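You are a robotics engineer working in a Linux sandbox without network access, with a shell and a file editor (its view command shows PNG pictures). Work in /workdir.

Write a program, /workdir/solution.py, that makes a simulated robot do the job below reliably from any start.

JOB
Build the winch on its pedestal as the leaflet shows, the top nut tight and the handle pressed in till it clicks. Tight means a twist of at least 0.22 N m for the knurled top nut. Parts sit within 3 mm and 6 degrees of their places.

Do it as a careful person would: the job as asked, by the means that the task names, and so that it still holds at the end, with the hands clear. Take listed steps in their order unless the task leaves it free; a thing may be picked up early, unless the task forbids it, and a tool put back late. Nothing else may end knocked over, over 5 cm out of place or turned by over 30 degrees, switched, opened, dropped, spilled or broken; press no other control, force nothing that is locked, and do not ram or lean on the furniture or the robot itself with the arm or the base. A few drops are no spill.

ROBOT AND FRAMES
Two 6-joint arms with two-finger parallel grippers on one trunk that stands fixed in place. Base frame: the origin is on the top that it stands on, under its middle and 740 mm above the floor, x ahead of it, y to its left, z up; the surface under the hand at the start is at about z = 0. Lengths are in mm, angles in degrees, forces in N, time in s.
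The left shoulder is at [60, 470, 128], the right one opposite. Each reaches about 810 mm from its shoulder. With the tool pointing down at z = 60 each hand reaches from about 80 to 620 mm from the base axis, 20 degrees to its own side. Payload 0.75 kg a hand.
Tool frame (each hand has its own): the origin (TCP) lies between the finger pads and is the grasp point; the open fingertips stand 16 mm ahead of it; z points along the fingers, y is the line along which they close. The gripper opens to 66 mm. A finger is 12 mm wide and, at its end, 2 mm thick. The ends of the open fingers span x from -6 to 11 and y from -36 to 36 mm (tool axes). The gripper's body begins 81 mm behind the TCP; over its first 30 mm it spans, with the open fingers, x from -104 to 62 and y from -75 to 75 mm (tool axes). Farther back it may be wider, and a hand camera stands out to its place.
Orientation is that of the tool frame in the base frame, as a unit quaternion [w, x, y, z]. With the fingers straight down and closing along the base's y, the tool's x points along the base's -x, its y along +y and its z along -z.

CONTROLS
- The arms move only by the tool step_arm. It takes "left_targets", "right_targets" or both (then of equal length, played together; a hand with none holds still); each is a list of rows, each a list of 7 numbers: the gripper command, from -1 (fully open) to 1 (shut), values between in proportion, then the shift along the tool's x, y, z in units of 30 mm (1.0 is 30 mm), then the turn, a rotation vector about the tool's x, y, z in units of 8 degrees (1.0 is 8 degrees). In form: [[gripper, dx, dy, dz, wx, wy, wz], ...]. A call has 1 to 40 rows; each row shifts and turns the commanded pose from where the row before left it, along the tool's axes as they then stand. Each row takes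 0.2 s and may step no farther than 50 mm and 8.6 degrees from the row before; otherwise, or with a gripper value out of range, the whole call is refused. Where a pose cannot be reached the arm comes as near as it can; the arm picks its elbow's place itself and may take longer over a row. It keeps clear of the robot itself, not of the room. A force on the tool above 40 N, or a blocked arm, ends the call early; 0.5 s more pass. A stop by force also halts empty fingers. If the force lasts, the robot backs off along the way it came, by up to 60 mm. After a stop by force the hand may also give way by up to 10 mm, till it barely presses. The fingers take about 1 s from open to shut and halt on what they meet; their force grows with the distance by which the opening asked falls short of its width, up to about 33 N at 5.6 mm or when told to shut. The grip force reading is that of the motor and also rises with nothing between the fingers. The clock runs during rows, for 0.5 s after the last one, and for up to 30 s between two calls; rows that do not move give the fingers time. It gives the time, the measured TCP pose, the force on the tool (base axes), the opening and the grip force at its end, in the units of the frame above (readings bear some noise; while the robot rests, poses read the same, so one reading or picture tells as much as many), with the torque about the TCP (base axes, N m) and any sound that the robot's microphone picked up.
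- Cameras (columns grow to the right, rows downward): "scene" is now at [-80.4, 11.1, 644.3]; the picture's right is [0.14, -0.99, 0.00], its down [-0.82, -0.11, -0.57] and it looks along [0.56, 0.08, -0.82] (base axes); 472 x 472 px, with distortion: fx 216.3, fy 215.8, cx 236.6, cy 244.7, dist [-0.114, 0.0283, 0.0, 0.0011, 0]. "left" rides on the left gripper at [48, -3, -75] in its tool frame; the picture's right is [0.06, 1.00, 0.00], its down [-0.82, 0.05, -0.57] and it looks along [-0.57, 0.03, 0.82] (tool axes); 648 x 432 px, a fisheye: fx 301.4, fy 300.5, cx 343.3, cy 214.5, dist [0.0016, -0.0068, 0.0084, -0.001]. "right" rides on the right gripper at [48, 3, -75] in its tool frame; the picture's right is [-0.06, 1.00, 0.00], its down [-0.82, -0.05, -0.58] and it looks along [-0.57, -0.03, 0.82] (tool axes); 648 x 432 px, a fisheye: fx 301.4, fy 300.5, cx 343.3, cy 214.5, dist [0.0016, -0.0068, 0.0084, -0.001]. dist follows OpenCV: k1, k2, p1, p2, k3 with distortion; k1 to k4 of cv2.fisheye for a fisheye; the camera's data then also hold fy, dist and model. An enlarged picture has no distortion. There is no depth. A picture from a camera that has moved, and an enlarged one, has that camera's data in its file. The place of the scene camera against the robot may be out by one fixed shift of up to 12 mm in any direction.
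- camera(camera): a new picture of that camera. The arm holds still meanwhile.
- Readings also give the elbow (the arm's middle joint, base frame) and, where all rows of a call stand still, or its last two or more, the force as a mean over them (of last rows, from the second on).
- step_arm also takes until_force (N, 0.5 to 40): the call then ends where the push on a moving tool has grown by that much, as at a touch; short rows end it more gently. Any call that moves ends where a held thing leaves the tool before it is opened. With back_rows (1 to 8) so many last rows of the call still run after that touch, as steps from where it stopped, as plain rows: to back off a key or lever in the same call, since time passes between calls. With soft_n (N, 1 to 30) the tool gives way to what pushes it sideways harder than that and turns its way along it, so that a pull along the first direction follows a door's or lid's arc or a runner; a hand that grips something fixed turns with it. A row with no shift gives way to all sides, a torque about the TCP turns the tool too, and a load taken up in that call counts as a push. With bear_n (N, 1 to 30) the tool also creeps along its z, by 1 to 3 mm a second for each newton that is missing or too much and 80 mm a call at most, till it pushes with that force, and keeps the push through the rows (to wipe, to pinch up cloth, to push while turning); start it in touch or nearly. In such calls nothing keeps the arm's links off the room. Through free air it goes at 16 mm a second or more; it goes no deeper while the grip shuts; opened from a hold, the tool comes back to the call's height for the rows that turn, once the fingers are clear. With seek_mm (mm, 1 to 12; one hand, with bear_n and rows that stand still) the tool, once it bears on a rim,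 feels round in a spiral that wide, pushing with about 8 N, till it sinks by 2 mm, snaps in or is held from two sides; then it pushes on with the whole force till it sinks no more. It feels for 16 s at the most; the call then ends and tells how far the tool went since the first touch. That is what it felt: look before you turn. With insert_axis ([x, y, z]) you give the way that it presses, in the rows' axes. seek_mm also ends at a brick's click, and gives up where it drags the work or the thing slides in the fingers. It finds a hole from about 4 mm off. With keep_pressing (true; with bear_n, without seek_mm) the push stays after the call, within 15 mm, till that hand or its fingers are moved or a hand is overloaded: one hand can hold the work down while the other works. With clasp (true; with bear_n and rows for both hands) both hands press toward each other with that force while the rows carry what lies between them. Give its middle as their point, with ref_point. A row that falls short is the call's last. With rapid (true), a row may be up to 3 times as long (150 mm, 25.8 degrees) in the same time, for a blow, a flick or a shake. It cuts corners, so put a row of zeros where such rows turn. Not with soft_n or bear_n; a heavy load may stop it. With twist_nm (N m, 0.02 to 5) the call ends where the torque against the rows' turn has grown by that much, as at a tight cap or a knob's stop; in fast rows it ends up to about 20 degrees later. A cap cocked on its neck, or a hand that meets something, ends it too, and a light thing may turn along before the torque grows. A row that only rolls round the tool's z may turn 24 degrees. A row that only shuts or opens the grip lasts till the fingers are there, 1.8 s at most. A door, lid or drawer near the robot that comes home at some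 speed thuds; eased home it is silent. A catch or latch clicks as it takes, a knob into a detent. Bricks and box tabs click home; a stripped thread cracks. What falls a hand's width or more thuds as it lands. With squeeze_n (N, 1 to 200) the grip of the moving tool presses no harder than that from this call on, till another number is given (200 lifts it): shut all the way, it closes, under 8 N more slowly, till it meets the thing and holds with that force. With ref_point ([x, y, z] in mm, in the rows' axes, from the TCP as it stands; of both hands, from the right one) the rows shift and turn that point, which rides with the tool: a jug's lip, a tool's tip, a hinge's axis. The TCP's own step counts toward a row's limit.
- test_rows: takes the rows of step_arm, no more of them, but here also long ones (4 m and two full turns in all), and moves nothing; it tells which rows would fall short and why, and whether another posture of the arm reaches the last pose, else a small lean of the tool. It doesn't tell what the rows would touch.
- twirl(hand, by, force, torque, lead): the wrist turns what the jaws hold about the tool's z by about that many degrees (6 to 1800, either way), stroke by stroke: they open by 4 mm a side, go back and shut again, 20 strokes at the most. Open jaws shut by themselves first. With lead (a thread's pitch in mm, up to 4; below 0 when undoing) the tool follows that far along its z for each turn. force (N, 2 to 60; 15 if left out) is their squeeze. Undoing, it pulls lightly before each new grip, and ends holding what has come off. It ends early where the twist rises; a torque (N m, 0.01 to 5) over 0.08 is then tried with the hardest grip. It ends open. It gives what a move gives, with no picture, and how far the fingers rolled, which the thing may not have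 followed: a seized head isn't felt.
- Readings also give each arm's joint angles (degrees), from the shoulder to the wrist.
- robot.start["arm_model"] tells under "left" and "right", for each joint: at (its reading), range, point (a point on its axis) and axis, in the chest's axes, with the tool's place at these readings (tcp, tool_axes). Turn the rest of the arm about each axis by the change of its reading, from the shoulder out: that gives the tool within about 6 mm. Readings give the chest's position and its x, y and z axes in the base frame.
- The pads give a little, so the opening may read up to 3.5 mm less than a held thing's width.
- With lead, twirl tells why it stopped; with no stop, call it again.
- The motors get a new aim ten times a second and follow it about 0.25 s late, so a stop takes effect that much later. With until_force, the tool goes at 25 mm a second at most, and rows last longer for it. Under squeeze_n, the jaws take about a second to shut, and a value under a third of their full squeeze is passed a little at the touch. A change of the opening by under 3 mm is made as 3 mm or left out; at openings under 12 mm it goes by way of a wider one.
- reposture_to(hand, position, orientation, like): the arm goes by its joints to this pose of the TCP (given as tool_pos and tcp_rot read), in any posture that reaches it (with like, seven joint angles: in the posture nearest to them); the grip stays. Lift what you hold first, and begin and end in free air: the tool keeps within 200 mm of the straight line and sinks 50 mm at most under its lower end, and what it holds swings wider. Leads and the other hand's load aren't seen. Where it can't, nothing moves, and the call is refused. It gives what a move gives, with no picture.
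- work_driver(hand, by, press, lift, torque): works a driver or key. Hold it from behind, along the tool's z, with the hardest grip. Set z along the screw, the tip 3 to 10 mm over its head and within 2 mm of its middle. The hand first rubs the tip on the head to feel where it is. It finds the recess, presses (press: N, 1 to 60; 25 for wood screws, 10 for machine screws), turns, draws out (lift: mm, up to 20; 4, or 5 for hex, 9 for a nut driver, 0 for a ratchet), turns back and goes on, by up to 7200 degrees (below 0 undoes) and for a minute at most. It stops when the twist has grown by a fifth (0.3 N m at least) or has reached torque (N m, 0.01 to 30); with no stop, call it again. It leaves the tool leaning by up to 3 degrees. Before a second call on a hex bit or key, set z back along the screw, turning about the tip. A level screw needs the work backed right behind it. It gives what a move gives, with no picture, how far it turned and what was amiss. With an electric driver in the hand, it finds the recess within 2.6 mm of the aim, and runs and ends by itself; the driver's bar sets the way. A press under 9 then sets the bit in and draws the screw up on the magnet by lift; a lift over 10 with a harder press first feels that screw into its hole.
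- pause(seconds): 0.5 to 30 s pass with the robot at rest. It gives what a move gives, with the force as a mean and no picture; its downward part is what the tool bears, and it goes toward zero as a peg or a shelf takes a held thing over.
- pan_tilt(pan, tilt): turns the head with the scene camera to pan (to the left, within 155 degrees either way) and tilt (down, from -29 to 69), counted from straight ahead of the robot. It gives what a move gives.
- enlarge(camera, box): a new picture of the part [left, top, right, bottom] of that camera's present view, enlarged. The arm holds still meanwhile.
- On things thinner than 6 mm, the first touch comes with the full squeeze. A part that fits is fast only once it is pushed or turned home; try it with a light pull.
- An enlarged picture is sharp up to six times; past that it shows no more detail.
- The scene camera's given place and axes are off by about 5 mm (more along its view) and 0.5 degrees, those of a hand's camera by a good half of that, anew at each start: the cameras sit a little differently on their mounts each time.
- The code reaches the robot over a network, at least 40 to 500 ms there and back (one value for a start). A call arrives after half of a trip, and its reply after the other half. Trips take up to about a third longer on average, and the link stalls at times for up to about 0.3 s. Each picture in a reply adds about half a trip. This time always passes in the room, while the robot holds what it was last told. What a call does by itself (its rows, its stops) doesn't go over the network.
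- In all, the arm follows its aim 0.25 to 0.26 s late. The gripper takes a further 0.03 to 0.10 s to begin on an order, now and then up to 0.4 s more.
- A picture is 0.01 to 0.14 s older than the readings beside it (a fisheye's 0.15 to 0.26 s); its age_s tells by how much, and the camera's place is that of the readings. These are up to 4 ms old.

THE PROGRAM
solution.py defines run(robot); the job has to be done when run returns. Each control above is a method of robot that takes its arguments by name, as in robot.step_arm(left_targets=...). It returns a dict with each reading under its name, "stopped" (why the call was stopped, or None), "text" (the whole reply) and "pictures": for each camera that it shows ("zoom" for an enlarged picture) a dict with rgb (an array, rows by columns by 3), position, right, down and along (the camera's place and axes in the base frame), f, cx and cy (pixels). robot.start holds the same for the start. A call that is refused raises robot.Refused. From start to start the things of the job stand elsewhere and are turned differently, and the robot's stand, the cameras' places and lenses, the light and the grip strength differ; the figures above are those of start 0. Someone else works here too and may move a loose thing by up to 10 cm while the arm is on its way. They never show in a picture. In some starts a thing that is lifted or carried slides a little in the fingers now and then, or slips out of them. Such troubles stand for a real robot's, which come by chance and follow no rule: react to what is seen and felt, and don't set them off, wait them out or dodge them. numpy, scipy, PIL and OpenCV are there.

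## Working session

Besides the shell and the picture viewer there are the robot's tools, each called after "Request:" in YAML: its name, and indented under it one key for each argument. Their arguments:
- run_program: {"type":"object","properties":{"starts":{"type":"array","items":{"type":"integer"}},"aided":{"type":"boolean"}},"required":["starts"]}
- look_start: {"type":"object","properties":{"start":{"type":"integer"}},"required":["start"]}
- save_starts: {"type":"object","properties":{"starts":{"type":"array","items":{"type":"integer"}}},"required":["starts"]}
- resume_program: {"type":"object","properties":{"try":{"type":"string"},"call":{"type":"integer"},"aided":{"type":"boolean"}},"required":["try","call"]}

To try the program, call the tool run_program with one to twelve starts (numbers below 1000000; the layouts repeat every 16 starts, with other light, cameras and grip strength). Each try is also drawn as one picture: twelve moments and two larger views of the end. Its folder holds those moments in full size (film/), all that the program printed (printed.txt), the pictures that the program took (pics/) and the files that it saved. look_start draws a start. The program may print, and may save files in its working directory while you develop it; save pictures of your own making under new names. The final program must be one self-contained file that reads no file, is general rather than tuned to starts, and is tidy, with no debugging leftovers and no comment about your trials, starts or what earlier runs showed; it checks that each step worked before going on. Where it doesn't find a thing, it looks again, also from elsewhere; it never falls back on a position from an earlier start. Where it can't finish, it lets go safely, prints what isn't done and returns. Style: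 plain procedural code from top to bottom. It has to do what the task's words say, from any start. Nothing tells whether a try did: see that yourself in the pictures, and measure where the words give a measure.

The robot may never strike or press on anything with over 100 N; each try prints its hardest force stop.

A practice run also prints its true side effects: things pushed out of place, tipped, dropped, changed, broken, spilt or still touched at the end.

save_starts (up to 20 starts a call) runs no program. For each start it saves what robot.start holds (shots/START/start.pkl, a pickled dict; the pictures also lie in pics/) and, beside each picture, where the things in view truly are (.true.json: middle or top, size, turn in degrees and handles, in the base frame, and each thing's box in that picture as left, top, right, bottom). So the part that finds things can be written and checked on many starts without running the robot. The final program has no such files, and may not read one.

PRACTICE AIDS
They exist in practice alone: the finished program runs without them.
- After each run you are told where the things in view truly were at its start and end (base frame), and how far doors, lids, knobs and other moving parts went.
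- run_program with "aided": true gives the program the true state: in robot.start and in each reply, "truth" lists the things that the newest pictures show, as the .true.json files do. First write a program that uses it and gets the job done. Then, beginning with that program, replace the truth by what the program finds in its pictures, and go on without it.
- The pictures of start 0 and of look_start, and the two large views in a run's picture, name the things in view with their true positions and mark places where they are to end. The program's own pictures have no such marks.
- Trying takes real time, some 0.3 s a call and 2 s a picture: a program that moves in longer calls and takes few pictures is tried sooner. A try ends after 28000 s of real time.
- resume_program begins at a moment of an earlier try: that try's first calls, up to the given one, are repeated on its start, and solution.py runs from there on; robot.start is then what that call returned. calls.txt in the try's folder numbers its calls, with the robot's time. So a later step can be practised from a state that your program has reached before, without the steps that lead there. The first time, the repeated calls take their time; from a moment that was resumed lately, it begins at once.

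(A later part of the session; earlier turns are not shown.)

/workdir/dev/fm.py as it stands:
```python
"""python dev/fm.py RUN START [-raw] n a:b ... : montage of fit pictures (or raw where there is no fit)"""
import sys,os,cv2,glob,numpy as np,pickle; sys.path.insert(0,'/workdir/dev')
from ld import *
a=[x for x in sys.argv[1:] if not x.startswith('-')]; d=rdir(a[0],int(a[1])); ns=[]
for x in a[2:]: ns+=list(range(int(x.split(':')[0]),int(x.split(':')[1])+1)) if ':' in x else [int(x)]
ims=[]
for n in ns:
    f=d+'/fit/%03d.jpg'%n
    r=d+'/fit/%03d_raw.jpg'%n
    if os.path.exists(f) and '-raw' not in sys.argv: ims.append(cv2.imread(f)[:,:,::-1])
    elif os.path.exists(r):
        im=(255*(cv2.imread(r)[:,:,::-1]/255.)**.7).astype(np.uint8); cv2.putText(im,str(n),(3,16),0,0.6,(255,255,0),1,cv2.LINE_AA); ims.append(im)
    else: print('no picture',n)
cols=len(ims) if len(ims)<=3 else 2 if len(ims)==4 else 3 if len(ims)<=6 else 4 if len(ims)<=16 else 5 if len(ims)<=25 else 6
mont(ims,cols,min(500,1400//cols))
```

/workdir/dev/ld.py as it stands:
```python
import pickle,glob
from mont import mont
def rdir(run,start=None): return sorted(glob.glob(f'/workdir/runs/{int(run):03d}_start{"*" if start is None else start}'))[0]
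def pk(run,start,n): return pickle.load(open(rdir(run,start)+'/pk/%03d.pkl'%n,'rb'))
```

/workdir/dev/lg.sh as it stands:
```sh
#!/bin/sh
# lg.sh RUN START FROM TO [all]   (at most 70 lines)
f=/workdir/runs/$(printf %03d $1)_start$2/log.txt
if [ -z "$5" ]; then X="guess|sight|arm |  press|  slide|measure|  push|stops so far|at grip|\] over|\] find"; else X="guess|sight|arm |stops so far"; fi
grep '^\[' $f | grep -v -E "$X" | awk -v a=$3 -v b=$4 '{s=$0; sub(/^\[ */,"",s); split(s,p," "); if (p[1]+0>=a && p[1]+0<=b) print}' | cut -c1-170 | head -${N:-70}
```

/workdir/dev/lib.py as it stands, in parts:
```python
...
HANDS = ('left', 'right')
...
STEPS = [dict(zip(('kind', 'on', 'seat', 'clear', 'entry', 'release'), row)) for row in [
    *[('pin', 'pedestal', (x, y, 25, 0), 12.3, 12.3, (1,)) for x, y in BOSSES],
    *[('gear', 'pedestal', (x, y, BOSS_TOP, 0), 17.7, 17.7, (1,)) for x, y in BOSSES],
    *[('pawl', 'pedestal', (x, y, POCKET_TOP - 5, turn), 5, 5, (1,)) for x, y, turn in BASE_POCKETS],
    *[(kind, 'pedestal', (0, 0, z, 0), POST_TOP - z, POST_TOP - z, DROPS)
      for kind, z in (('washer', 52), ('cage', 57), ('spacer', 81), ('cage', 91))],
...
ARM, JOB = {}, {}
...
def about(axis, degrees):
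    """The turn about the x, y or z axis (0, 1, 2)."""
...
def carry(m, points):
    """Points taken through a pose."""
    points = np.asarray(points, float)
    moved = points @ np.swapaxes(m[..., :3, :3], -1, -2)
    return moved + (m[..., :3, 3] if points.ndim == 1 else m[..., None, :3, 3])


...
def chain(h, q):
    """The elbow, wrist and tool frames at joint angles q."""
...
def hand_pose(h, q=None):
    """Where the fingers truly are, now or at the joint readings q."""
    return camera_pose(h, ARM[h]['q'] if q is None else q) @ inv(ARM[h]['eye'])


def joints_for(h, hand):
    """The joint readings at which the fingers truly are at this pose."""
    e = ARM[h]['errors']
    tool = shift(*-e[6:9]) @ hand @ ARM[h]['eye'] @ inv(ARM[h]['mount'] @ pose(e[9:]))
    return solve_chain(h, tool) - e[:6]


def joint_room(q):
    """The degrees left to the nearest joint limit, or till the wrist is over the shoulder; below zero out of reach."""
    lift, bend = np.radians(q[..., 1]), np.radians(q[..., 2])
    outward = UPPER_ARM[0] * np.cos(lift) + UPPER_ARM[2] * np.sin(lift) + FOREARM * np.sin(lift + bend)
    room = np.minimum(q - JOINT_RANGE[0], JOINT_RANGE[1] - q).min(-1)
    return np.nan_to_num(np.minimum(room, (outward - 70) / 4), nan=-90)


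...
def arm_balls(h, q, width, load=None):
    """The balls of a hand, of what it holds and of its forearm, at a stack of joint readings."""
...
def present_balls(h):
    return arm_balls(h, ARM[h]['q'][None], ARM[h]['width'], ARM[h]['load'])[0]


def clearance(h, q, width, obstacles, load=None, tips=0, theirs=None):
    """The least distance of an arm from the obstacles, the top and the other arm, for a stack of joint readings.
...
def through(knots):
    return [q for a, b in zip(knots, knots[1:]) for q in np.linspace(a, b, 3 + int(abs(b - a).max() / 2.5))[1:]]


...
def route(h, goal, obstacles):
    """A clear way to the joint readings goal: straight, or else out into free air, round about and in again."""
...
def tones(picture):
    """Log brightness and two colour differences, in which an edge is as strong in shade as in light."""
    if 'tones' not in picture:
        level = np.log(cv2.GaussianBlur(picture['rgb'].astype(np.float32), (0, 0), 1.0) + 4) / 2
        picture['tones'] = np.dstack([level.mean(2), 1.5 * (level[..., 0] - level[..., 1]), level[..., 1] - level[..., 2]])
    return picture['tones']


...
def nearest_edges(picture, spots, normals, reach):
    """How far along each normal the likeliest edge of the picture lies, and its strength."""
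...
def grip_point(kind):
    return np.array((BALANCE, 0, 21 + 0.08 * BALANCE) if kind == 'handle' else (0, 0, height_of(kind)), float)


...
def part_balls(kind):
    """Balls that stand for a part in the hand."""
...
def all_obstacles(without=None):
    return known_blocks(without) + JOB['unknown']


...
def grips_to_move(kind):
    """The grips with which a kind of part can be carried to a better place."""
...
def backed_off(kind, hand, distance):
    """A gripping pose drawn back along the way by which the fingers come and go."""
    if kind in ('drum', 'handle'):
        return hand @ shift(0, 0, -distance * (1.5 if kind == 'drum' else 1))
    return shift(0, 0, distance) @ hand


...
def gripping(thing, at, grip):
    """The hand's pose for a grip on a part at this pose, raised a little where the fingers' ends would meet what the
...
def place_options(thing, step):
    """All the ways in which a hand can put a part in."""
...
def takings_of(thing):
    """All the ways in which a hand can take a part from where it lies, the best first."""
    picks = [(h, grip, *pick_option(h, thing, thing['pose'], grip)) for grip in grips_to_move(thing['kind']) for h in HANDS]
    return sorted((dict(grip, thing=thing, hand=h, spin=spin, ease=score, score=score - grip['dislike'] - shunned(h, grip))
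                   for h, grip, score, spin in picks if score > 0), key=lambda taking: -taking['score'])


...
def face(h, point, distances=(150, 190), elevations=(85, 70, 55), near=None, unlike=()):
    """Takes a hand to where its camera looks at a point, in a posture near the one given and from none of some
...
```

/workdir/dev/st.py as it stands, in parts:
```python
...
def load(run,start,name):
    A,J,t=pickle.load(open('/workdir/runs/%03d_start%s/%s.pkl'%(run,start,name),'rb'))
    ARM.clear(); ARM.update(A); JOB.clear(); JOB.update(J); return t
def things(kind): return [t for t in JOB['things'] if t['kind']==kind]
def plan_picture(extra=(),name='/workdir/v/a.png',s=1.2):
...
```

View /workdir/runs/042_start23/film.png

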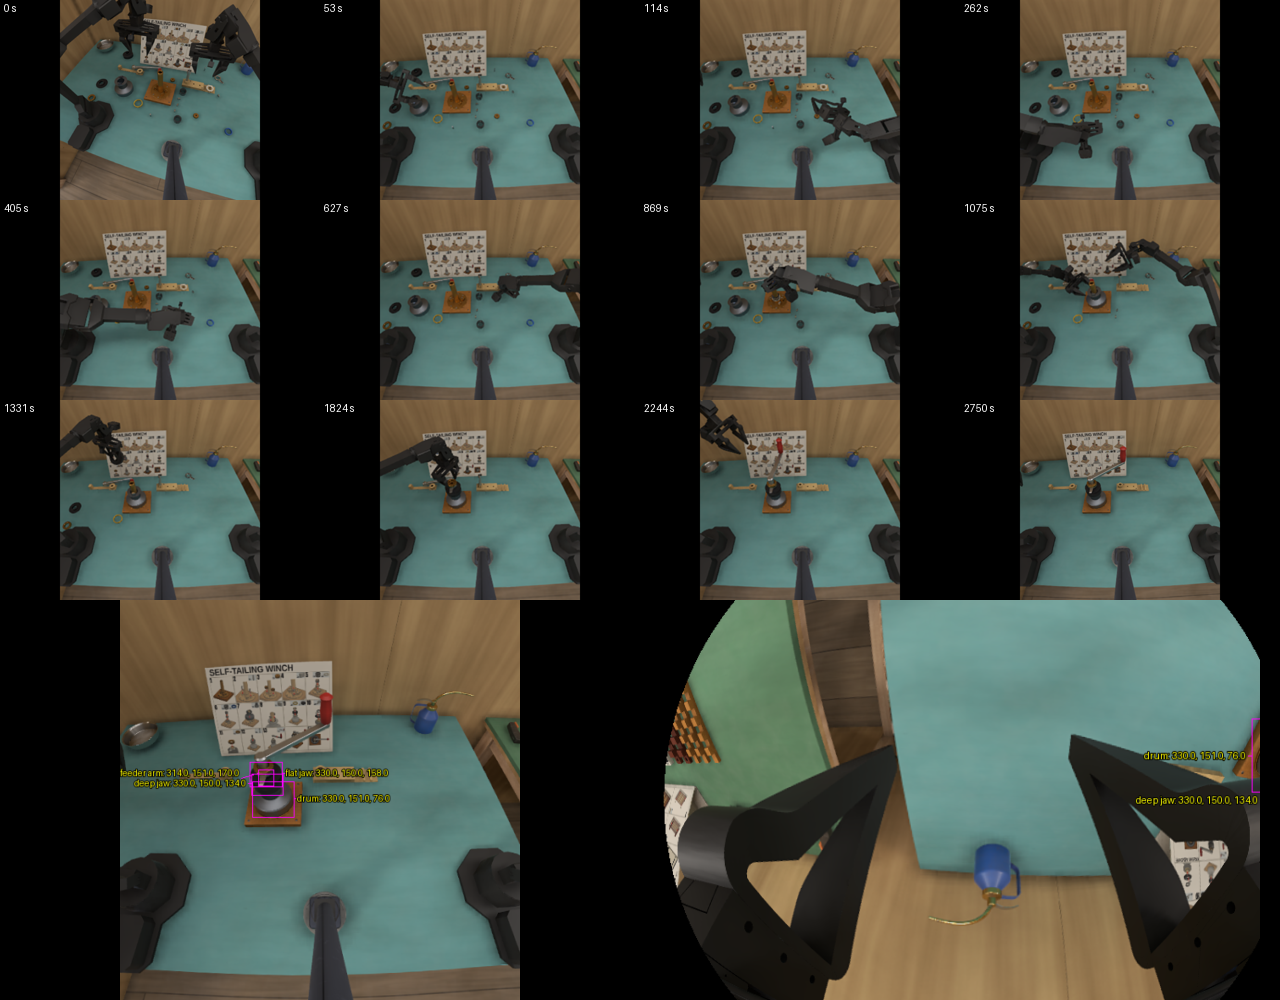

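```bash
cd /workdir; sed -i 's/|arm |/|\\] arm |/g' dev/lg.sh; N=34 dev/lg.sh 42 23 2040 2190 | cut -c1-150; echo; N=40 dev/lg.sh 42 24 2590 2632 all | cut -c1-150; echo; dev/lg.sh 42 20 1066 1100 all|cut -c1-250;  python dev/fm.py 42 24 3 223:229
```

```text
[2043 1063 p211] in at attempt 0
[2061 1070 p212] inspect spindle True [ 0.01  1.87  0.29 -0.   -0.   -0.  ]
[2061 1070 p212] STATE step19 t=2061.40
[2061 1077 p212] PLAN handle [490.33 403.59  13.88] left lean -115 score 33.7 {'seat_spin': 30.0, 'release': 2.0} 
[2082 1082 p213] closely handle 0 [ 0.  0.  0.  0. -0.  0.]
[2086 1087 p214] closely handle 0.69 [-0.72 -1.61  0.18 -0.13  4.33  0.29]
[2103 1092 p215] gripped handle 12.6 31.9 [ 0.16  0.66 -0.42 -0.18  0.57 -0.31]
[2186 1127 p218] TEXT heard: snap
[2188 1128 p218] TROUBLE the right arm cannot reach
[2188 1128 p218] STATE trouble2188 t=2188.80

[2597 1251 p227]   push 4 [ 0.41 -0.43 18.91] [ 0.9 -1.7  1.4] [-1.   0.1 -2.6] [-0.61  0.15  1.96]
[2599 1252 p227]   push 8 [ 0.42 -0.65 13.31] [ 3.  -1.8  0.8] [ 0.4  1.3 -3. ] [-0.45  0.06  2.22]
[2600 1253 p227]   push 12 [ 0.9  -0.73  7.37] [ 1.3 -1.9  0.8] [ 0.2 -0.2 -1.6] [-0.42 -0.04  2.4 ]
[2601 1253 p227]   push 16 [ 0.3  -0.44  4.98] [ 2.7 -1.3  3.9] [ 1.3  1.1 -3.5] [-0.54 -0.04  1.99]
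[2603 1254 p227]   push 20 [ 0.28 -0.39  4.78] [ 1.7 -2.6  5.4] [ 1.6  0.7 -3.9] [-0.57 -0.04  1.91]
[2604 1254 p227]   push 24 [ 0.26 -0.43  4.48] [ 1.3 -2.5  7.5] [ 1.4  1.  -3.6] [-0.51 -0.12  1.54]
[2605 1255 p227]   push 28 [ 0.34 -0.49  4.6 ] [ 1.  -1.1  9.1] [ 0.3  0.7 -5.6] [-0.61 -0.23  1.14]
[2607 1256 p227]   push 32 [ 0.36 -0.5   4.19] [ 0.   0.5 11.6] [ 0.5  0.7 -5.8] [-0.02 -0.5   0.54]
[2608 1256 p227]   push 36 [ 0.43 -0.55  4.09] [ 0.2 -0.4 13.6] [ 0.5  0.3 -5.5] [ 0.08 -0.5   0.34]
[2609 1257 p227]   push 40 [ 0.5 -0.8  3.6] [-0.1  1.3 15.4] [ 0.8  1.  -4.5] [ 0.07 -0.6   0.24]
[2611 1257 p227]   push 44 [ 0.57 -0.86  3.62] [-0.7  2.  18.2] [ 1.1  1.4 -4.2] [ 0.18 -0.6   0.24]
[2612 1258 p227]   push 48 [ 0.64 -0.82  3.53] [-1.8  2.6 20.6] [ 0.9  1.7 -6. ] [ 0.28 -0.6   0.24]
[2613 1259 p227]   push 52 [ 0.75 -0.94  3.52] [-2.8  4.2 24.2] [ 2.4  0.6 -5.6] [ 0.38 -0.6   0.14]
[2615 1259 p227]   push 56 [ 1.02 -1.    3.35] [-3.1  5.6 27.6] [ 1.   0.6 -5.6] [ 0.71 -1.02  0.14]
[2616 1260 p227] TEXT heard: snap
[2616 1260 p227]   push 60 [ 1.03 -0.77  2.65] [-5.5  6.  30.5] [ 0.5  0.3 -6.4] [ 1.01 -1.09 -0.88]
[2620 1261 p227] in at attempt 0
[2629 1264 p227] TEXT heard: pop, thud
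[2631 1266 p228] measure handle [ 41.88 -25.24   0.27   0.01  -0.24  24.69] 0.4 306
[2631 1266 p228] inspect handle False [0. 0. 0. 0. 0. 0.]

[1066  649 p134] gripped drum 57.0 31.8 [ 0.27 -0.23 -0.05  0.37  0.11 -0.52]
[1083  659 p135] measure drum [ 0.45 -0.13 -0.32  0.13  0.09  0.11] 0.7 220
[1093  665 p136] measure cage [ 1.21  0.19  0.96 -0.   -0.    0.  ] 0.61 114
[1097  667 p136] STOPPED right stopped in row 7 (right hand): the arm was blocked (hand on the other arm); the commanded pose is now the measured one
[1097  667 p136] TROUBLE the right arm was stopped on its way: stopped in row 7 (right hand): the arm was blocked (hand on the other arm); the commanded pose is now the m
[1097  667 p136] STATE trouble1097 t=1097.70
```

View /workdir/v/a.png

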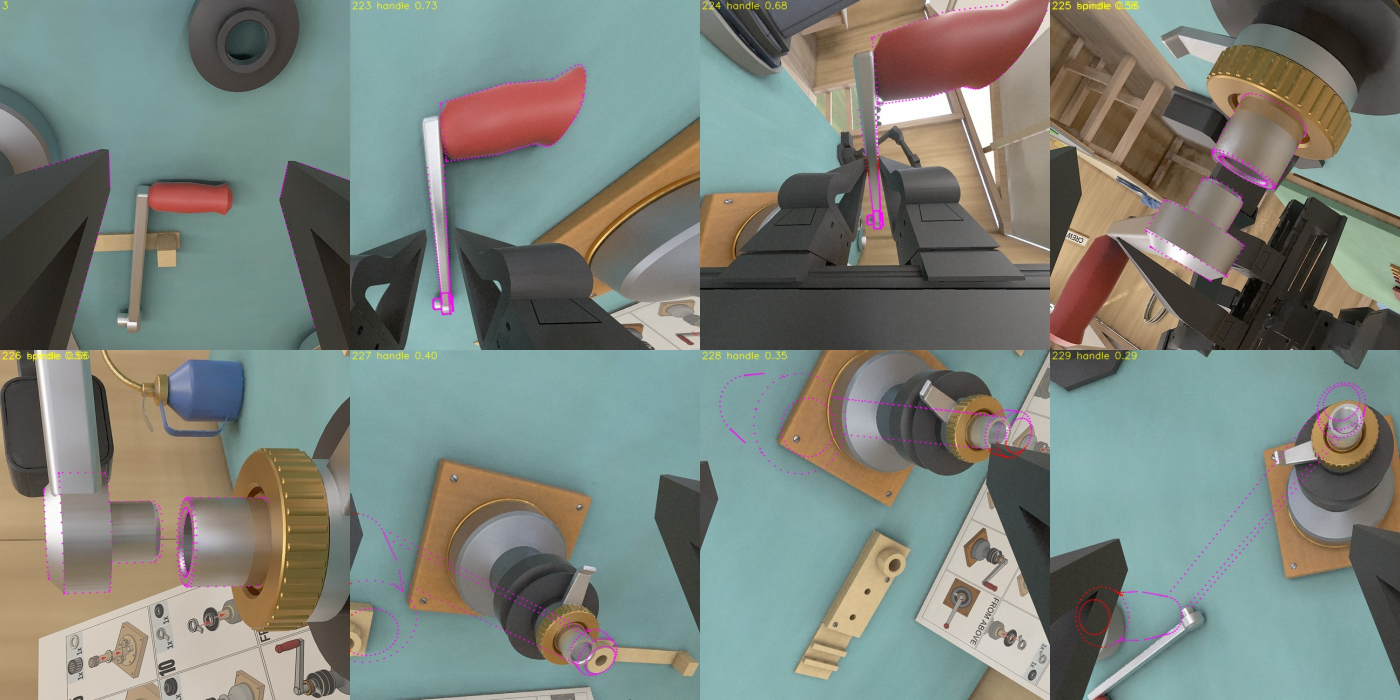

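```bash
cd /workdir; N=14 dev/lg.sh 42 30 200 420 | cut -c1-150;  cat > /tmp/a.py <<'E'
exec(open('/workdir/dev/st.py').read())
load(42,24,'trouble2645'); p=JOB['tried'][-1]; print(p['grip'].round(2), p['width'])
load(42,24,'trouble2670'); th=things('handle')[0]; print(th['state'],th['pose'].round(2)); JOB['tried']=[]
places=place_options(th,STEPS[19]); print([(p['hand'],p['width'],round(p['score'],1),p['seat_spin']) for p in places])
print([(t['hand'],round(t['ease'],1)) for t in takings_of(th)][:10])
plan_picture(s=0.6)
load(42,30,'trouble1231'); th=[t for t in things('pawl') if t['state']=='loose'][0]; JOB['tried']=[]
for h in HANDS:
  R=[]
  for g in grips_to_move('pawl'):
    for sk in g['skews']:
        hands=gripping(th,th['pose']@about(2,[sk]),g); q=joints_for(h,hands)
        R.append((round(float(joint_room(q)[0]),1),round(float(clearance(h,q,g['opening'],all_obstacles(th),tips=4,theirs=())[0]),1),g['width'],sk,q[0].round()))
  R.sort(key=lambda r:-min(r[0],r[1])); 
  for r in R[:4]: print(h,r)
print(ARM['left']['errors'][6:9],ARM['right']['errors'][6:9],JOB['pedestal'][:2,3])
load(42,20,'trouble1097')
for h in HANDS: print(h,ARM[h]['q'].round(),[m[:3,3].round() for m in chain(h,ARM[h]['q'])])
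print(clearance('right',ARM['right']['q'],66,[]))
E
python /tmp/a.py
```

```text
[ 218  286 p79] closely handle 0 [ 0.  0.  0. -0.  0.  0.]
[ 221  293 p80] closely handle 0.37 [  6.81  -5.93 -11.7   -1.85  12.85  -7.81]
[ 227  299 p81] closely handle 0.59 [ 0.1   0.38 -7.03 -2.66  7.53 -1.3 ]
[ 227  299 p81] STATE step00 t=227.80
[ 227  299 p81] PLAN pin [261.22 -13.81   0.07] left lean 35 score 31.9 {'seat_spin': 240.0, 'release': 1.0} 
[ 242  304 p82] closely pin 0.93 [-0.72  2.29  0.77 -0.   -0.    0.  ]
[ 259  311 p83] gripped pin 6.8 33.1 [-0.36 -0.6   0.56 -0.12  0.11 -0.08]
[ 287  326 p85] in at attempt 0
[ 291  329 p86] inspect pin True [ 0.08  1.37 -0.13 -0.   -0.    0.  ]
[ 291  329 p86] STATE step01 t=291.70
[ 291  331 p86] PLAN pin [493.05 107.86   8.04] left lean 45 score 64.1 {} [140.  25.]
[ 305  336 p87] closely pin 0.73 [ 0.31 -1.99  1.75 -0.47  0.09  1.17]
[ 318  340 p88] gripped pin 6.8 32.5 [ 0.88 -0.41  0.4   0.24 -0.5  -0.09]
[ 344  354 p89] PLAN pin [139.85  23.99   0.  ] right lean 35 score 33.0 {'seat_spin': 90.0, 'release': 1.0} 
[[  1.    -0.08  -0.   125.04]
 [  0.     0.    -1.     7.5 ]
 [  0.08   1.     0.    31.01]
 [  0.     0.     0.     1.  ]] 13
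loose [[ -0.93   0.09   0.36 140.6 ]
 [ -0.37  -0.13  -0.92 -16.65]
 [ -0.04  -0.99   0.16  -1.27]
 [  0.     0.     0.     1.  ]]
[('left', 13, np.float64(23.3), np.int64(-90)), ('left', 13, np.float64(23.3), np.int64(90)), ('left', 19.5, np.float64(22.5), np.int64(-105)), ('left', 13, np.float64(23.3), np.int64(-90)), ('left', 13, np.float64(24.0), np.int64(75)), ('left', 13, np.float64(22.6), np.int64(-105)), ('left', 13, np.float64(22.7), np.int64(105)), ('left', 19.5, np.float64(20.5), np.int64(-105)), ('left', 13, np.float64(23.2), np.int64(-75)), ('left', 13, np.float64(23.6), np.int64(75)), ('left', 13, np.float64(23.2), np.int64(-75)), ('left', 13, np.float64(23.2), np.int64(75)), ('left', 13, np.float64(22.2), np.int64(-105)), ('left', 13, np.float64(22.5), np.int64(90)), ('left', 13, np.float64(21.7), np.int64(-105)), ('left', 13, np.float64(21.2), np.int64(105)), ('left', 19.5, np.float64(16.5), np.int64(150)), ('left', 13, np.float64(22.8), np.int64(-75)), ('left', 13, np.float64(23.3), np.int64(45)), ('left', 13, np.float64(22.3), np.int64(-75)), ('left', 13, np.float64(22.5), np.int64(60)), ('left', 13, np.float64(22.3), np.int64(-75)), ('left', 13, np.float64(21.3), np.int64(105)), ('left', 13, np.float64(21.9), np.int64(-75)), ('left', 13, np.float64(19.9), np.int64(-135)), ('left', 13, np.float64(21.9), np.int64(-75)), ('left', 13, np.float64(23.1), np.int64(30)), ('right', 13, np.float64(31.7), np.int64(0)), ('right', 13, np.float64(30.2), np.int64(-45)), ('right', 13, np.float64(31.2), np.int64(15)), ('right', 13, np.float64(29.2), np.int64(-75)), ('right', 13, np.float64(31.3), np.int64(0)), ('right', 13, np.float64(30.3), np.int64(-30)), ('right', 13, np.float64(30.3), np.int64(30)), ('right', 13, np.float64(28.4), np.int64(-75)), ('right', 13, np.float64(30.8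), np.int64(0)), ('right', 13, np.float64(28.8), np.int64(-60)), ('right', 13, np.float64(30.8), np.int64(0)), ('right', 13, np.float64(28.8), np.int64(-60)), ('right', 13, np.float64(30.4), np.int64(0)), ('right', 13, np.float64(29.4), np.int64(-30)), ('right', 13, np.float64(28.9), np.int64(45)), ('right', 13, np.float64(27.0), np.int64(-90)), ('right', 13, np.float64(29.4), np.int64(15)), ('right', 13, np.float64(27.4), np.int64(-75)), ('right', 13, np.float64(29.9), np.int64(0)), ('right', 13, np.float64(28.4), np.int64(-45)), ('right', 13, np.float64(29.0), np.int64(-15)), ('right', 13, np.float64(29.0), np.int64(-15)), ('right', 13, np.float64(27.5), np.int64(60)), ('right', 13, np.float64(25.5), np.int64(-120)), ('right', 13, np.float64(11.0), np.int64(75))]
[]
left (32.2, 1.9, 17, 0, array([73., 36., 81., 32., 80., 54.]))
left (27.8, 1.4, 17, 0, array([70., 40., 77., 39., 87., 51.]))
left (25.4, 1.2, 17, 0, array([69., 43., 75., 42., 91., 49.]))
left (22.8, 1.1, 17, 0, array([68., 45., 73., 46., 94., 48.]))
right (33.4, 1.9, 17, 0, array([74., 35., 84., 31., 70., 74.]))
right (30.7, 1.4, 17, 0, array([71., 37., 84., 41., 74., 67.]))
right (29.1, 1.2, 17, 0, array([69., 39., 84., 45., 76., 64.]))
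right (27.2, 1.1, 17, 0, array([68., 41., 84., 49., 79., 61.]))
[-19.23  -8.15  -1.55] [-16.04  -7.2   -0.07] [368.79  -3.23]
left [ 66.  -7. 124. -96.  64. 120.] [array([ 69., 449., 433.]), array([177., 204., 296.]), array([375., 199., 272.])]
right [ 73.  16.  84. -26.  23.  92.] [array([ 101., -336.,  400.]), array([187., -53., 350.]), array([270.,  99., 251.])]
[40.07]
```

View /workdir/v/a.png

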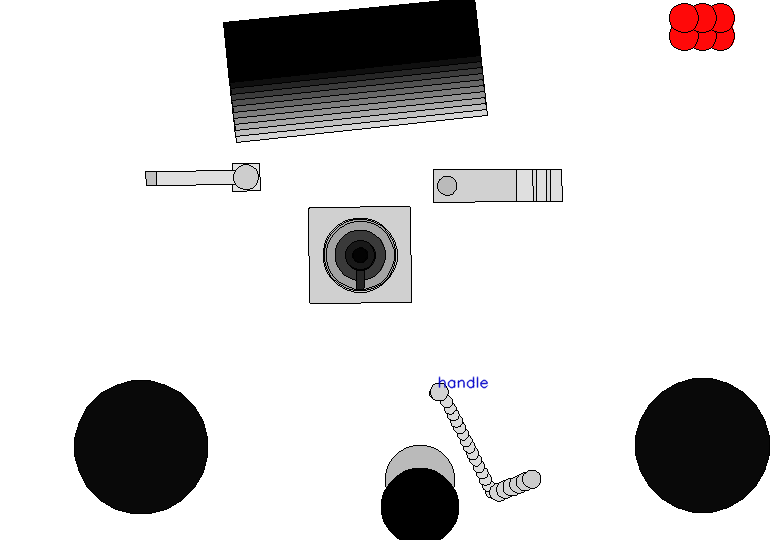

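```bash
cd /workdir; awk '{for(i=1;i<=NF;i++) if ($i+0>2612 && $i+0<2632 && i<5) {print; break}}' runs/042_start24/calls.txt | cut -c1-200; ls runs/042_start24/pics | tail -32 | head -8; cat > /tmp/a.py <<'E'
exec(open('/workdir/dev/st.py').read())
load(42,24,'trouble2645'); p=JOB['tried'][-1]; print(p['hand'],p['seat_spin'],p['grip'].round(2))
for h in HANDS: print(h,ARM[h]['q'].round(),hand_pose(h)[:3,3].round())
print(things('handle')[0]['pose'].round(2))
E
python /tmp/a.py
```

```text
1184 2612.4 s step_arm
1185 2613.8 s step_arm
1186 2615.2 s step_arm
1187 2616.5 s step_arm
1188 2618.8 s step_arm
1189 2620.8 s step_arm
1190 2622.5 s step_arm
1191 2624.6 s step_arm
1192 2629.8 s step_arm
1193 2631.7 s step_arm
852_zoom.json
852_zoom.png
853_zoom.json
853_zoom.png
878_zoom.json
878_zoom.png
882_zoom.json
882_zoom.png
right -45 [[  1.    -0.08  -0.   125.04]
 [  0.     0.    -1.     7.5 ]
 [  0.08   1.     0.    31.01]
 [  0.     0.     0.     1.  ]]
left [48. 16. 59.  5. 89. -7.] [375. 100. 281.]
right [ 31.  19.  62.  62.  88. 141.] [374. -76. 344.]
[[ -0.7    0.71   0.   374.7 ]
 [ -0.71  -0.7    0.    99.66]
 [  0.     0.     1.   192.  ]
 [  0.     0.     0.     1.  ]]
```

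```bash
cd /workdir; cat > /tmp/a.py <<'E'
exec(open('/workdir/dev/st.py').read())
load(42,24,'trouble2645'); p=JOB['tried'][-1]; th=things('handle')[0]; th['state']='built'; h='right'
q=joints_for(h,backed_off('handle',th['pose']@p['grip'],30)); ARM[h].update(q=q,aim=q,width=23,adrift=False)
print(q.round())
def tr(h,goal):
    way=np.array(route(h,goal,all_obstacles())); print(len(way))
    way=np.array(through([q]+list(way)))[::2]
    B=part_balls('handle'); B=np.c_[carry(th['pose'],B[:,:3]),B[:,3]]
    for w in way[:60:2]:
        A=arm_balls(h,w[None],23)[0]; d=cdist(A[:,:3],B[:,:3])-A[:,3:]-B[:,3]; i,j=np.unravel_index(d.argmin(),d.shape)
        print(w.round(),hand_pose(h,w)[:3,3].round(),round(clearance(h,w,23,all_obstacles())[0]),round(d.min()),carry(inv(hand_pose(h,w)),A[i,:3]).round(),j)
    raise SystemExit
lib.travel=tr
face(h,carry(th['pose'],grip_point('handle')),(260,320),(75,60,45))
E
python /tmp/a.py
```

```text
[ 38.  37.  74.  88.  97. -17.]
40
[ 37.  37.  73.  88.  98. -17.] [318. -20. 223.] 17 20 [  2. -11.  16.] 11
[ 35.  38.  72.  88. 100. -16.] [332. -32. 229.] 36 36 [  3. -12.  16.] 11
[ 35.  37.  68.  88. 100. -12.] [336. -29. 253.] 37 39 [  9. -14.  16.] 11
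[ 35.  36.  65.  89. 100.  -7.] [338. -28. 277.] 48 52 [  9. -14.  16.] 11
[ 35.  35.  61.  90. 100.  -3.] [339. -27. 302.] 66 66 [  9. -14.  16.] 21
[ 35.  35.  58.  91. 100.   1.] [338. -28. 327.] 65 67 [  9. -14.  16.] 22
[ 35.  34.  54.  91. 100.   6.] [336. -29. 352.] 59 73 [  9. -14.  16.] 22
[ 35.  33.  51.  92. 100.  10.] [332. -32. 377.] 53 83 [  9. -14.  16.] 22
[ 36.  32.  49.  89. 101.  13.] [322. -33. 380.] 54 78 [  9. -14.  16.] 22
[ 37.  31.  48.  84. 102.  16.] [311. -34. 377.] 58 68 [  9. -14.  16.] 22
[ 38.  30.  47.  79. 103.  20.] [302. -35. 374.] 53 59 [  9. -14.  16.] 22
[ 39.  29.  46.  75. 104.  23.] [294. -38. 370.] 46 52 [  9. -14.  16.] 22
[ 40.  28.  45.  70. 106.  26.] [288. -41. 368.] 41 47 [  9. -14.  16.] 22
[ 41.  27.  44.  65. 107.  29.] [283. -45. 366.] 38 43 [  9. -14.  16.] 22
[ 42.  26.  42.  61. 108.  32.] [279. -49. 365.] 36 42 [  2. -14.  16.] 22
[ 43.  25.  41.  56. 109.  36.] [277. -54. 364.] 36 42 [  3. -14.  16.] 22
[ 44.  24.  40.  51. 110.  39.] [275. -59. 365.] 38 44 [ -4. -14.  16.] 22
[ 44.  24.  39.  47. 111.  42.] [275. -66. 366.] 42 49 [ -4. -12.  16.] 22
[ 45.  23.  38.  42. 112.  45.] [275. -72. 368.] 48 55 [  2. -12.  16.] 22
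[ 46.  22.  37.  38. 113.  48.] [276. -77. 371.] 54 59 [ 3. 12. 16.] 22
```

```bash
cd /workdir; cat > /tmp/a.py <<'E'
exec(open('/workdir/dev/st.py').read())
from PIL import Image
def stats(f):
    p=dict(rgb=np.array(Image.open(f).convert('RGB'))); t=tones(p); H,W=t.shape[:2]
    r=np.random.default_rng(0); sp=r.uniform(20,min(H,W)-20,(600,2)); a=r.uniform(0,7,600); n=np.c_[np.cos(a),np.sin(a)]
    off,st=nearest_edges(p,sp,n,3)
    g=np.hypot(norm(cv2.Sobel(t,-1,1,0),axis=2),norm(cv2.Sobel(t,-1,0,1),axis=2))/8
    return 'size %s mean %d  median grad %.4f  strength pct 50/75/90: %s  false share %.2f'%((H,W),p['rgb'].mean(),np.median(g),np.percentile(st,(50,75,90)).round(4),((st>0.004)&(abs(off)<1.2)).mean())
np.set_printoptions(precision=4)
for n in (30,20,21,23,24,27,28,29):
    F=sorted(glob.glob('/workdir/runs/042_start%d/pics/*zoom.png'%n),key=lambda f:int(os.path.basename(f).split('_')[0]))
    print(n,len(F),stats(F[min(len(F)-1,92)]))
print(stats('/workdir/runs/042_start30/fit/155_raw.jpg'))
print(stats('/workdir/runs/042_start30/fit/156_raw.jpg'))
F=sorted(glob.glob('/workdir/runs/042_start30/pics/*zoom.png'),key=lambda f:int(os.path.basename(f).split('_')[0]))
for f in F[-17:-12]: print(f[-14:],stats(f))
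E
python /tmp/a.py
```

```text
30 169 size (648, 648) mean 80  median grad 0.0090  strength pct 50/75/90: [0.0061 0.0103 0.0176]  false share 0.38
20 236 size (648, 648) mean 71  median grad 0.0092  strength pct 50/75/90: [0.0079 0.017  0.0336]  false share 0.35
21 163 size (648, 648) mean 58  median grad 0.0106  strength pct 50/75/90: [0.008  0.0172 0.0429]  false share 0.39
23 533 size (648, 648) mean 95  median grad 0.0051  strength pct 50/75/90: [0.0037 0.0068 0.0162]  false share 0.22
24 242 size (648, 648) mean 84  median grad 0.0069  strength pct 50/75/90: [0.0055 0.0132 0.0316]  false share 0.31
27 224 size (648, 648) mean 97  median grad 0.0038  strength pct 50/75/90: [0.0029 0.0037 0.0052]  false share 0.10
28 213 size (648, 648) mean 65  median grad 0.0099  strength pct 50/75/90: [0.0069 0.0107 0.018 ]  false share 0.42
29 190 size (648, 648) mean 94  median grad 0.0047  strength pct 50/75/90: [0.0031 0.0062 0.0179]  false share 0.21
size (648, 648) mean 72  median grad 0.0046  strength pct 50/75/90: [0.0036 0.0054 0.0067]  false share 0.22
size (648, 648) mean 115  median grad 0.0013  strength pct 50/75/90: [0.0011 0.0016 0.0025]  false share 0.01
s/703_zoom.png size (648, 648) mean 101  median grad 0.0030  strength pct 50/75/90: [0.0021 0.0048 0.0371]  false share 0.13
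s/707_zoom.png size (648, 648) mean 95  median grad 0.0048  strength pct 50/75/90: [0.0035 0.0046 0.0056]  false share 0.22
s/710_zoom.png size (648, 648) mean 72  median grad 0.0060  strength pct 50/75/90: [0.0043 0.0055 0.0067]  false share 0.34
s/721_zoom.png size (648, 648) mean 115  median grad 0.0018  strength pct 50/75/90: [0.0013 0.0017 0.0021]  false share 0.00
s/723_zoom.png size (648, 648) mean 126  median grad 0.0016  strength pct 50/75/90: [0.0012 0.0016 0.0019]  false share 0.00
```

```bash
cd /workdir; cat > /tmp/a.py <<'E'
exec(open('/workdir/dev/st.py').read())
from PIL import Image
def grain(t):
    rough=norm(cv2.Laplacian(t,-1),axis=2)
    return cv2.medianBlur(np.uint8(np.minimum(rough*4000,255)),31)/4000
def stats(f):
    p=dict(rgb=np.array(Image.open(f).convert('RGB'))); t=tones(p); H,W=t.shape[:2]
    r=np.random.default_rng(0); sp=r.uniform(20,min(H,W)-20,(1500,2)); a=r.uniform(0,7,1500); n=np.c_[np.cos(a),np.sin(a)]
    off,st=nearest_edges(p,sp,n,3)
    t0=time.time(); G=grain(t); dt=time.time()-t0
    g=G[sp[:,1].astype(int),sp[:,0].astype(int)]
    return 'mean %d grain %s ratio pct 25/50/75/90: %s  dt %.3f'%(p['rgb'].mean(),np.percentile(g,(10,50,90)).round(4),np.percentile(st/g,(25,50,75,90)).round(2),dt)
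np.set_printoptions(precision=4)
for n in (30,20,21,23,24,27,28,29):
    F=sorted(glob.glob('/workdir/runs/042_start%d/pics/*zoom.png'%n),key=lambda f:int(os.path.basename(f).split('_')[0]))
    print(n,len(F),stats(F[min(len(F)-1,92)])); print('   ',stats(F[81]))
F=sorted(glob.glob('/workdir/runs/042_start30/pics/*zoom.png'),key=lambda f:int(os.path.basename(f).split('_')[0]))
for f in F[-17:-12]: print(f[-14:],stats(f))
E
python /tmp/a.py
```

```text
30 169 mean 80 grain [0.0042 0.0105 0.0192] ratio pct 25/50/75/90: [0.45 0.6  0.82 1.13]  dt 0.022
    mean 85 grain [0.0022 0.0028 0.0052] ratio pct 25/50/75/90: [0.48 0.66 0.88 1.15]  dt 0.014
20 236 mean 71 grain [0.0032 0.0105 0.026 ] ratio pct 25/50/75/90: [0.48 0.73 1.1  1.98]  dt 0.019
    mean 43 grain [0.0065 0.014  0.025 ] ratio pct 25/50/75/90: [0.47 0.68 0.97 1.57]  dt 0.017
21 163 mean 58 grain [0.0035 0.013  0.0265] ratio pct 25/50/75/90: [0.46 0.67 1.07 2.45]  dt 0.018
    mean 84 grain [0.003  0.0038 0.0095] ratio pct 25/50/75/90: [0.45 0.61 0.81 1.03]  dt 0.017
23 533 mean 95 grain [0.002  0.0055 0.0118] ratio pct 25/50/75/90: [0.5  0.73 1.15 2.14]  dt 0.016
    mean 88 grain [0.0015 0.0065 0.011 ] ratio pct 25/50/75/90: [0.46 0.67 0.97 1.59]  dt 0.015
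24 242 mean 84 grain [0.0028 0.0075 0.0225] ratio pct 25/50/75/90: [0.5  0.76 1.13 2.42]  dt 0.016
    mean 90 grain [0.0018 0.0081 0.0148] ratio pct 25/50/75/90: [0.48 0.65 0.9  1.48]  dt 0.015
27 224 mean 97 grain [0.0038 0.0042 0.0068] ratio pct 25/50/75/90: [0.47 0.63 0.83 1.02]  dt 0.013
    mean 57 grain [0.0055 0.0138 0.0308] ratio pct 25/50/75/90: [0.47 0.68 0.98 1.57]  dt 0.016
28 213 mean 65 grain [0.0035 0.012  0.0208] ratio pct 25/50/75/90: [0.44 0.61 0.87 1.43]  dt 0.016
    mean 67 grain [0.009  0.0102 0.0193] ratio pct 25/50/75/90: [0.43 0.57 0.73 0.94]  dt 0.014
29 190 mean 94 grain [0.0028 0.005  0.0118] ratio pct 25/50/75/90: [0.45 0.63 0.92 1.75]  dt 0.014
    mean 69 grain [0.0035 0.0158 0.027 ] ratio pct 25/50/75/90: [0.44 0.6  0.79 1.08]  dt 0.017
s/703_zoom.png mean 101 grain [0.0018 0.003  0.0112] ratio pct 25/50/75/90: [0.52 0.77 1.16 2.54]  dt 0.015
s/707_zoom.png mean 95 grain [0.0052 0.0058 0.007 ] ratio pct 25/50/75/90: [0.46 0.59 0.73 0.91]  dt 0.013
s/710_zoom.png mean 72 grain [0.0065 0.0075 0.0085] ratio pct 25/50/75/90: [0.46 0.59 0.75 0.92]  dt 0.014
s/721_zoom.png mean 115 grain [0.0018 0.002  0.0022] ratio pct 25/50/75/90: [0.5  0.65 0.83 1.02]  dt 0.012
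s/723_zoom.png mean 126 grain [0.0018 0.0018 0.002 ] ratio pct 25/50/75/90: [0.5  0.64 0.81 1.06]  dt 0.012
```

```bash
cd /workdir; cat > /tmp/a.py <<'E'
exec(open('/workdir/dev/st.py').read())
load(42,20,'trouble1097')
def show():
    A=present_balls('right'); B=present_balls('left'); d=cdist(A[:,:3],B[:,:3])-A[:,3:]-B[:,3]; i,j=np.unravel_index(d.argmin(),d.shape)
    print(d.min().round(),carry(inv(hand_pose('right')),A[i,:3]).round(),A[i,3],carry(inv(hand_pose('left')),B[j,:3]).round(),B[j,3])
show(); print([ARM[h]['errors'].round(1) for h in HANDS])
for h in HANDS: ARM[h]['errors']=np.zeros(15); ARM[h]['eye']=ARM[h]['mount']
show()
E
python /tmp/a.py; grep -l "other arm" runs/0*/log.txt; awk '$2>1090 && $2<1105' runs/042_start20/calls.txt
```

```text
10.0 [-4. 33. 16.] 0.0 [ 30. -75. -94.] 0.0
[array([-0.9,  0.6, -0.3,  2.6, -0.9, -0.3, -2.9,  1.1,  4.2, -1.4, -0.6, -0.7,  0. ,  0.2,  0.3]), array([ 0.2,  0.3, -0.3, -2.1,  1.9,  1.5,  0.6,  2.9,  0.6,  0.3, -2.3, -3.9, -0.4, -0.2,  0.1])]
14.0 [-4. 33. 16.] 0.0 [ 30. -75. -94.] 0.0
runs/042_start20/log.txt
489 1093.4 s step_arm
490 1093.9 s enlarge
491 1097.7 s step_arm
492 1098.9 s reposture_to
493 1103.9 s step_arm
```

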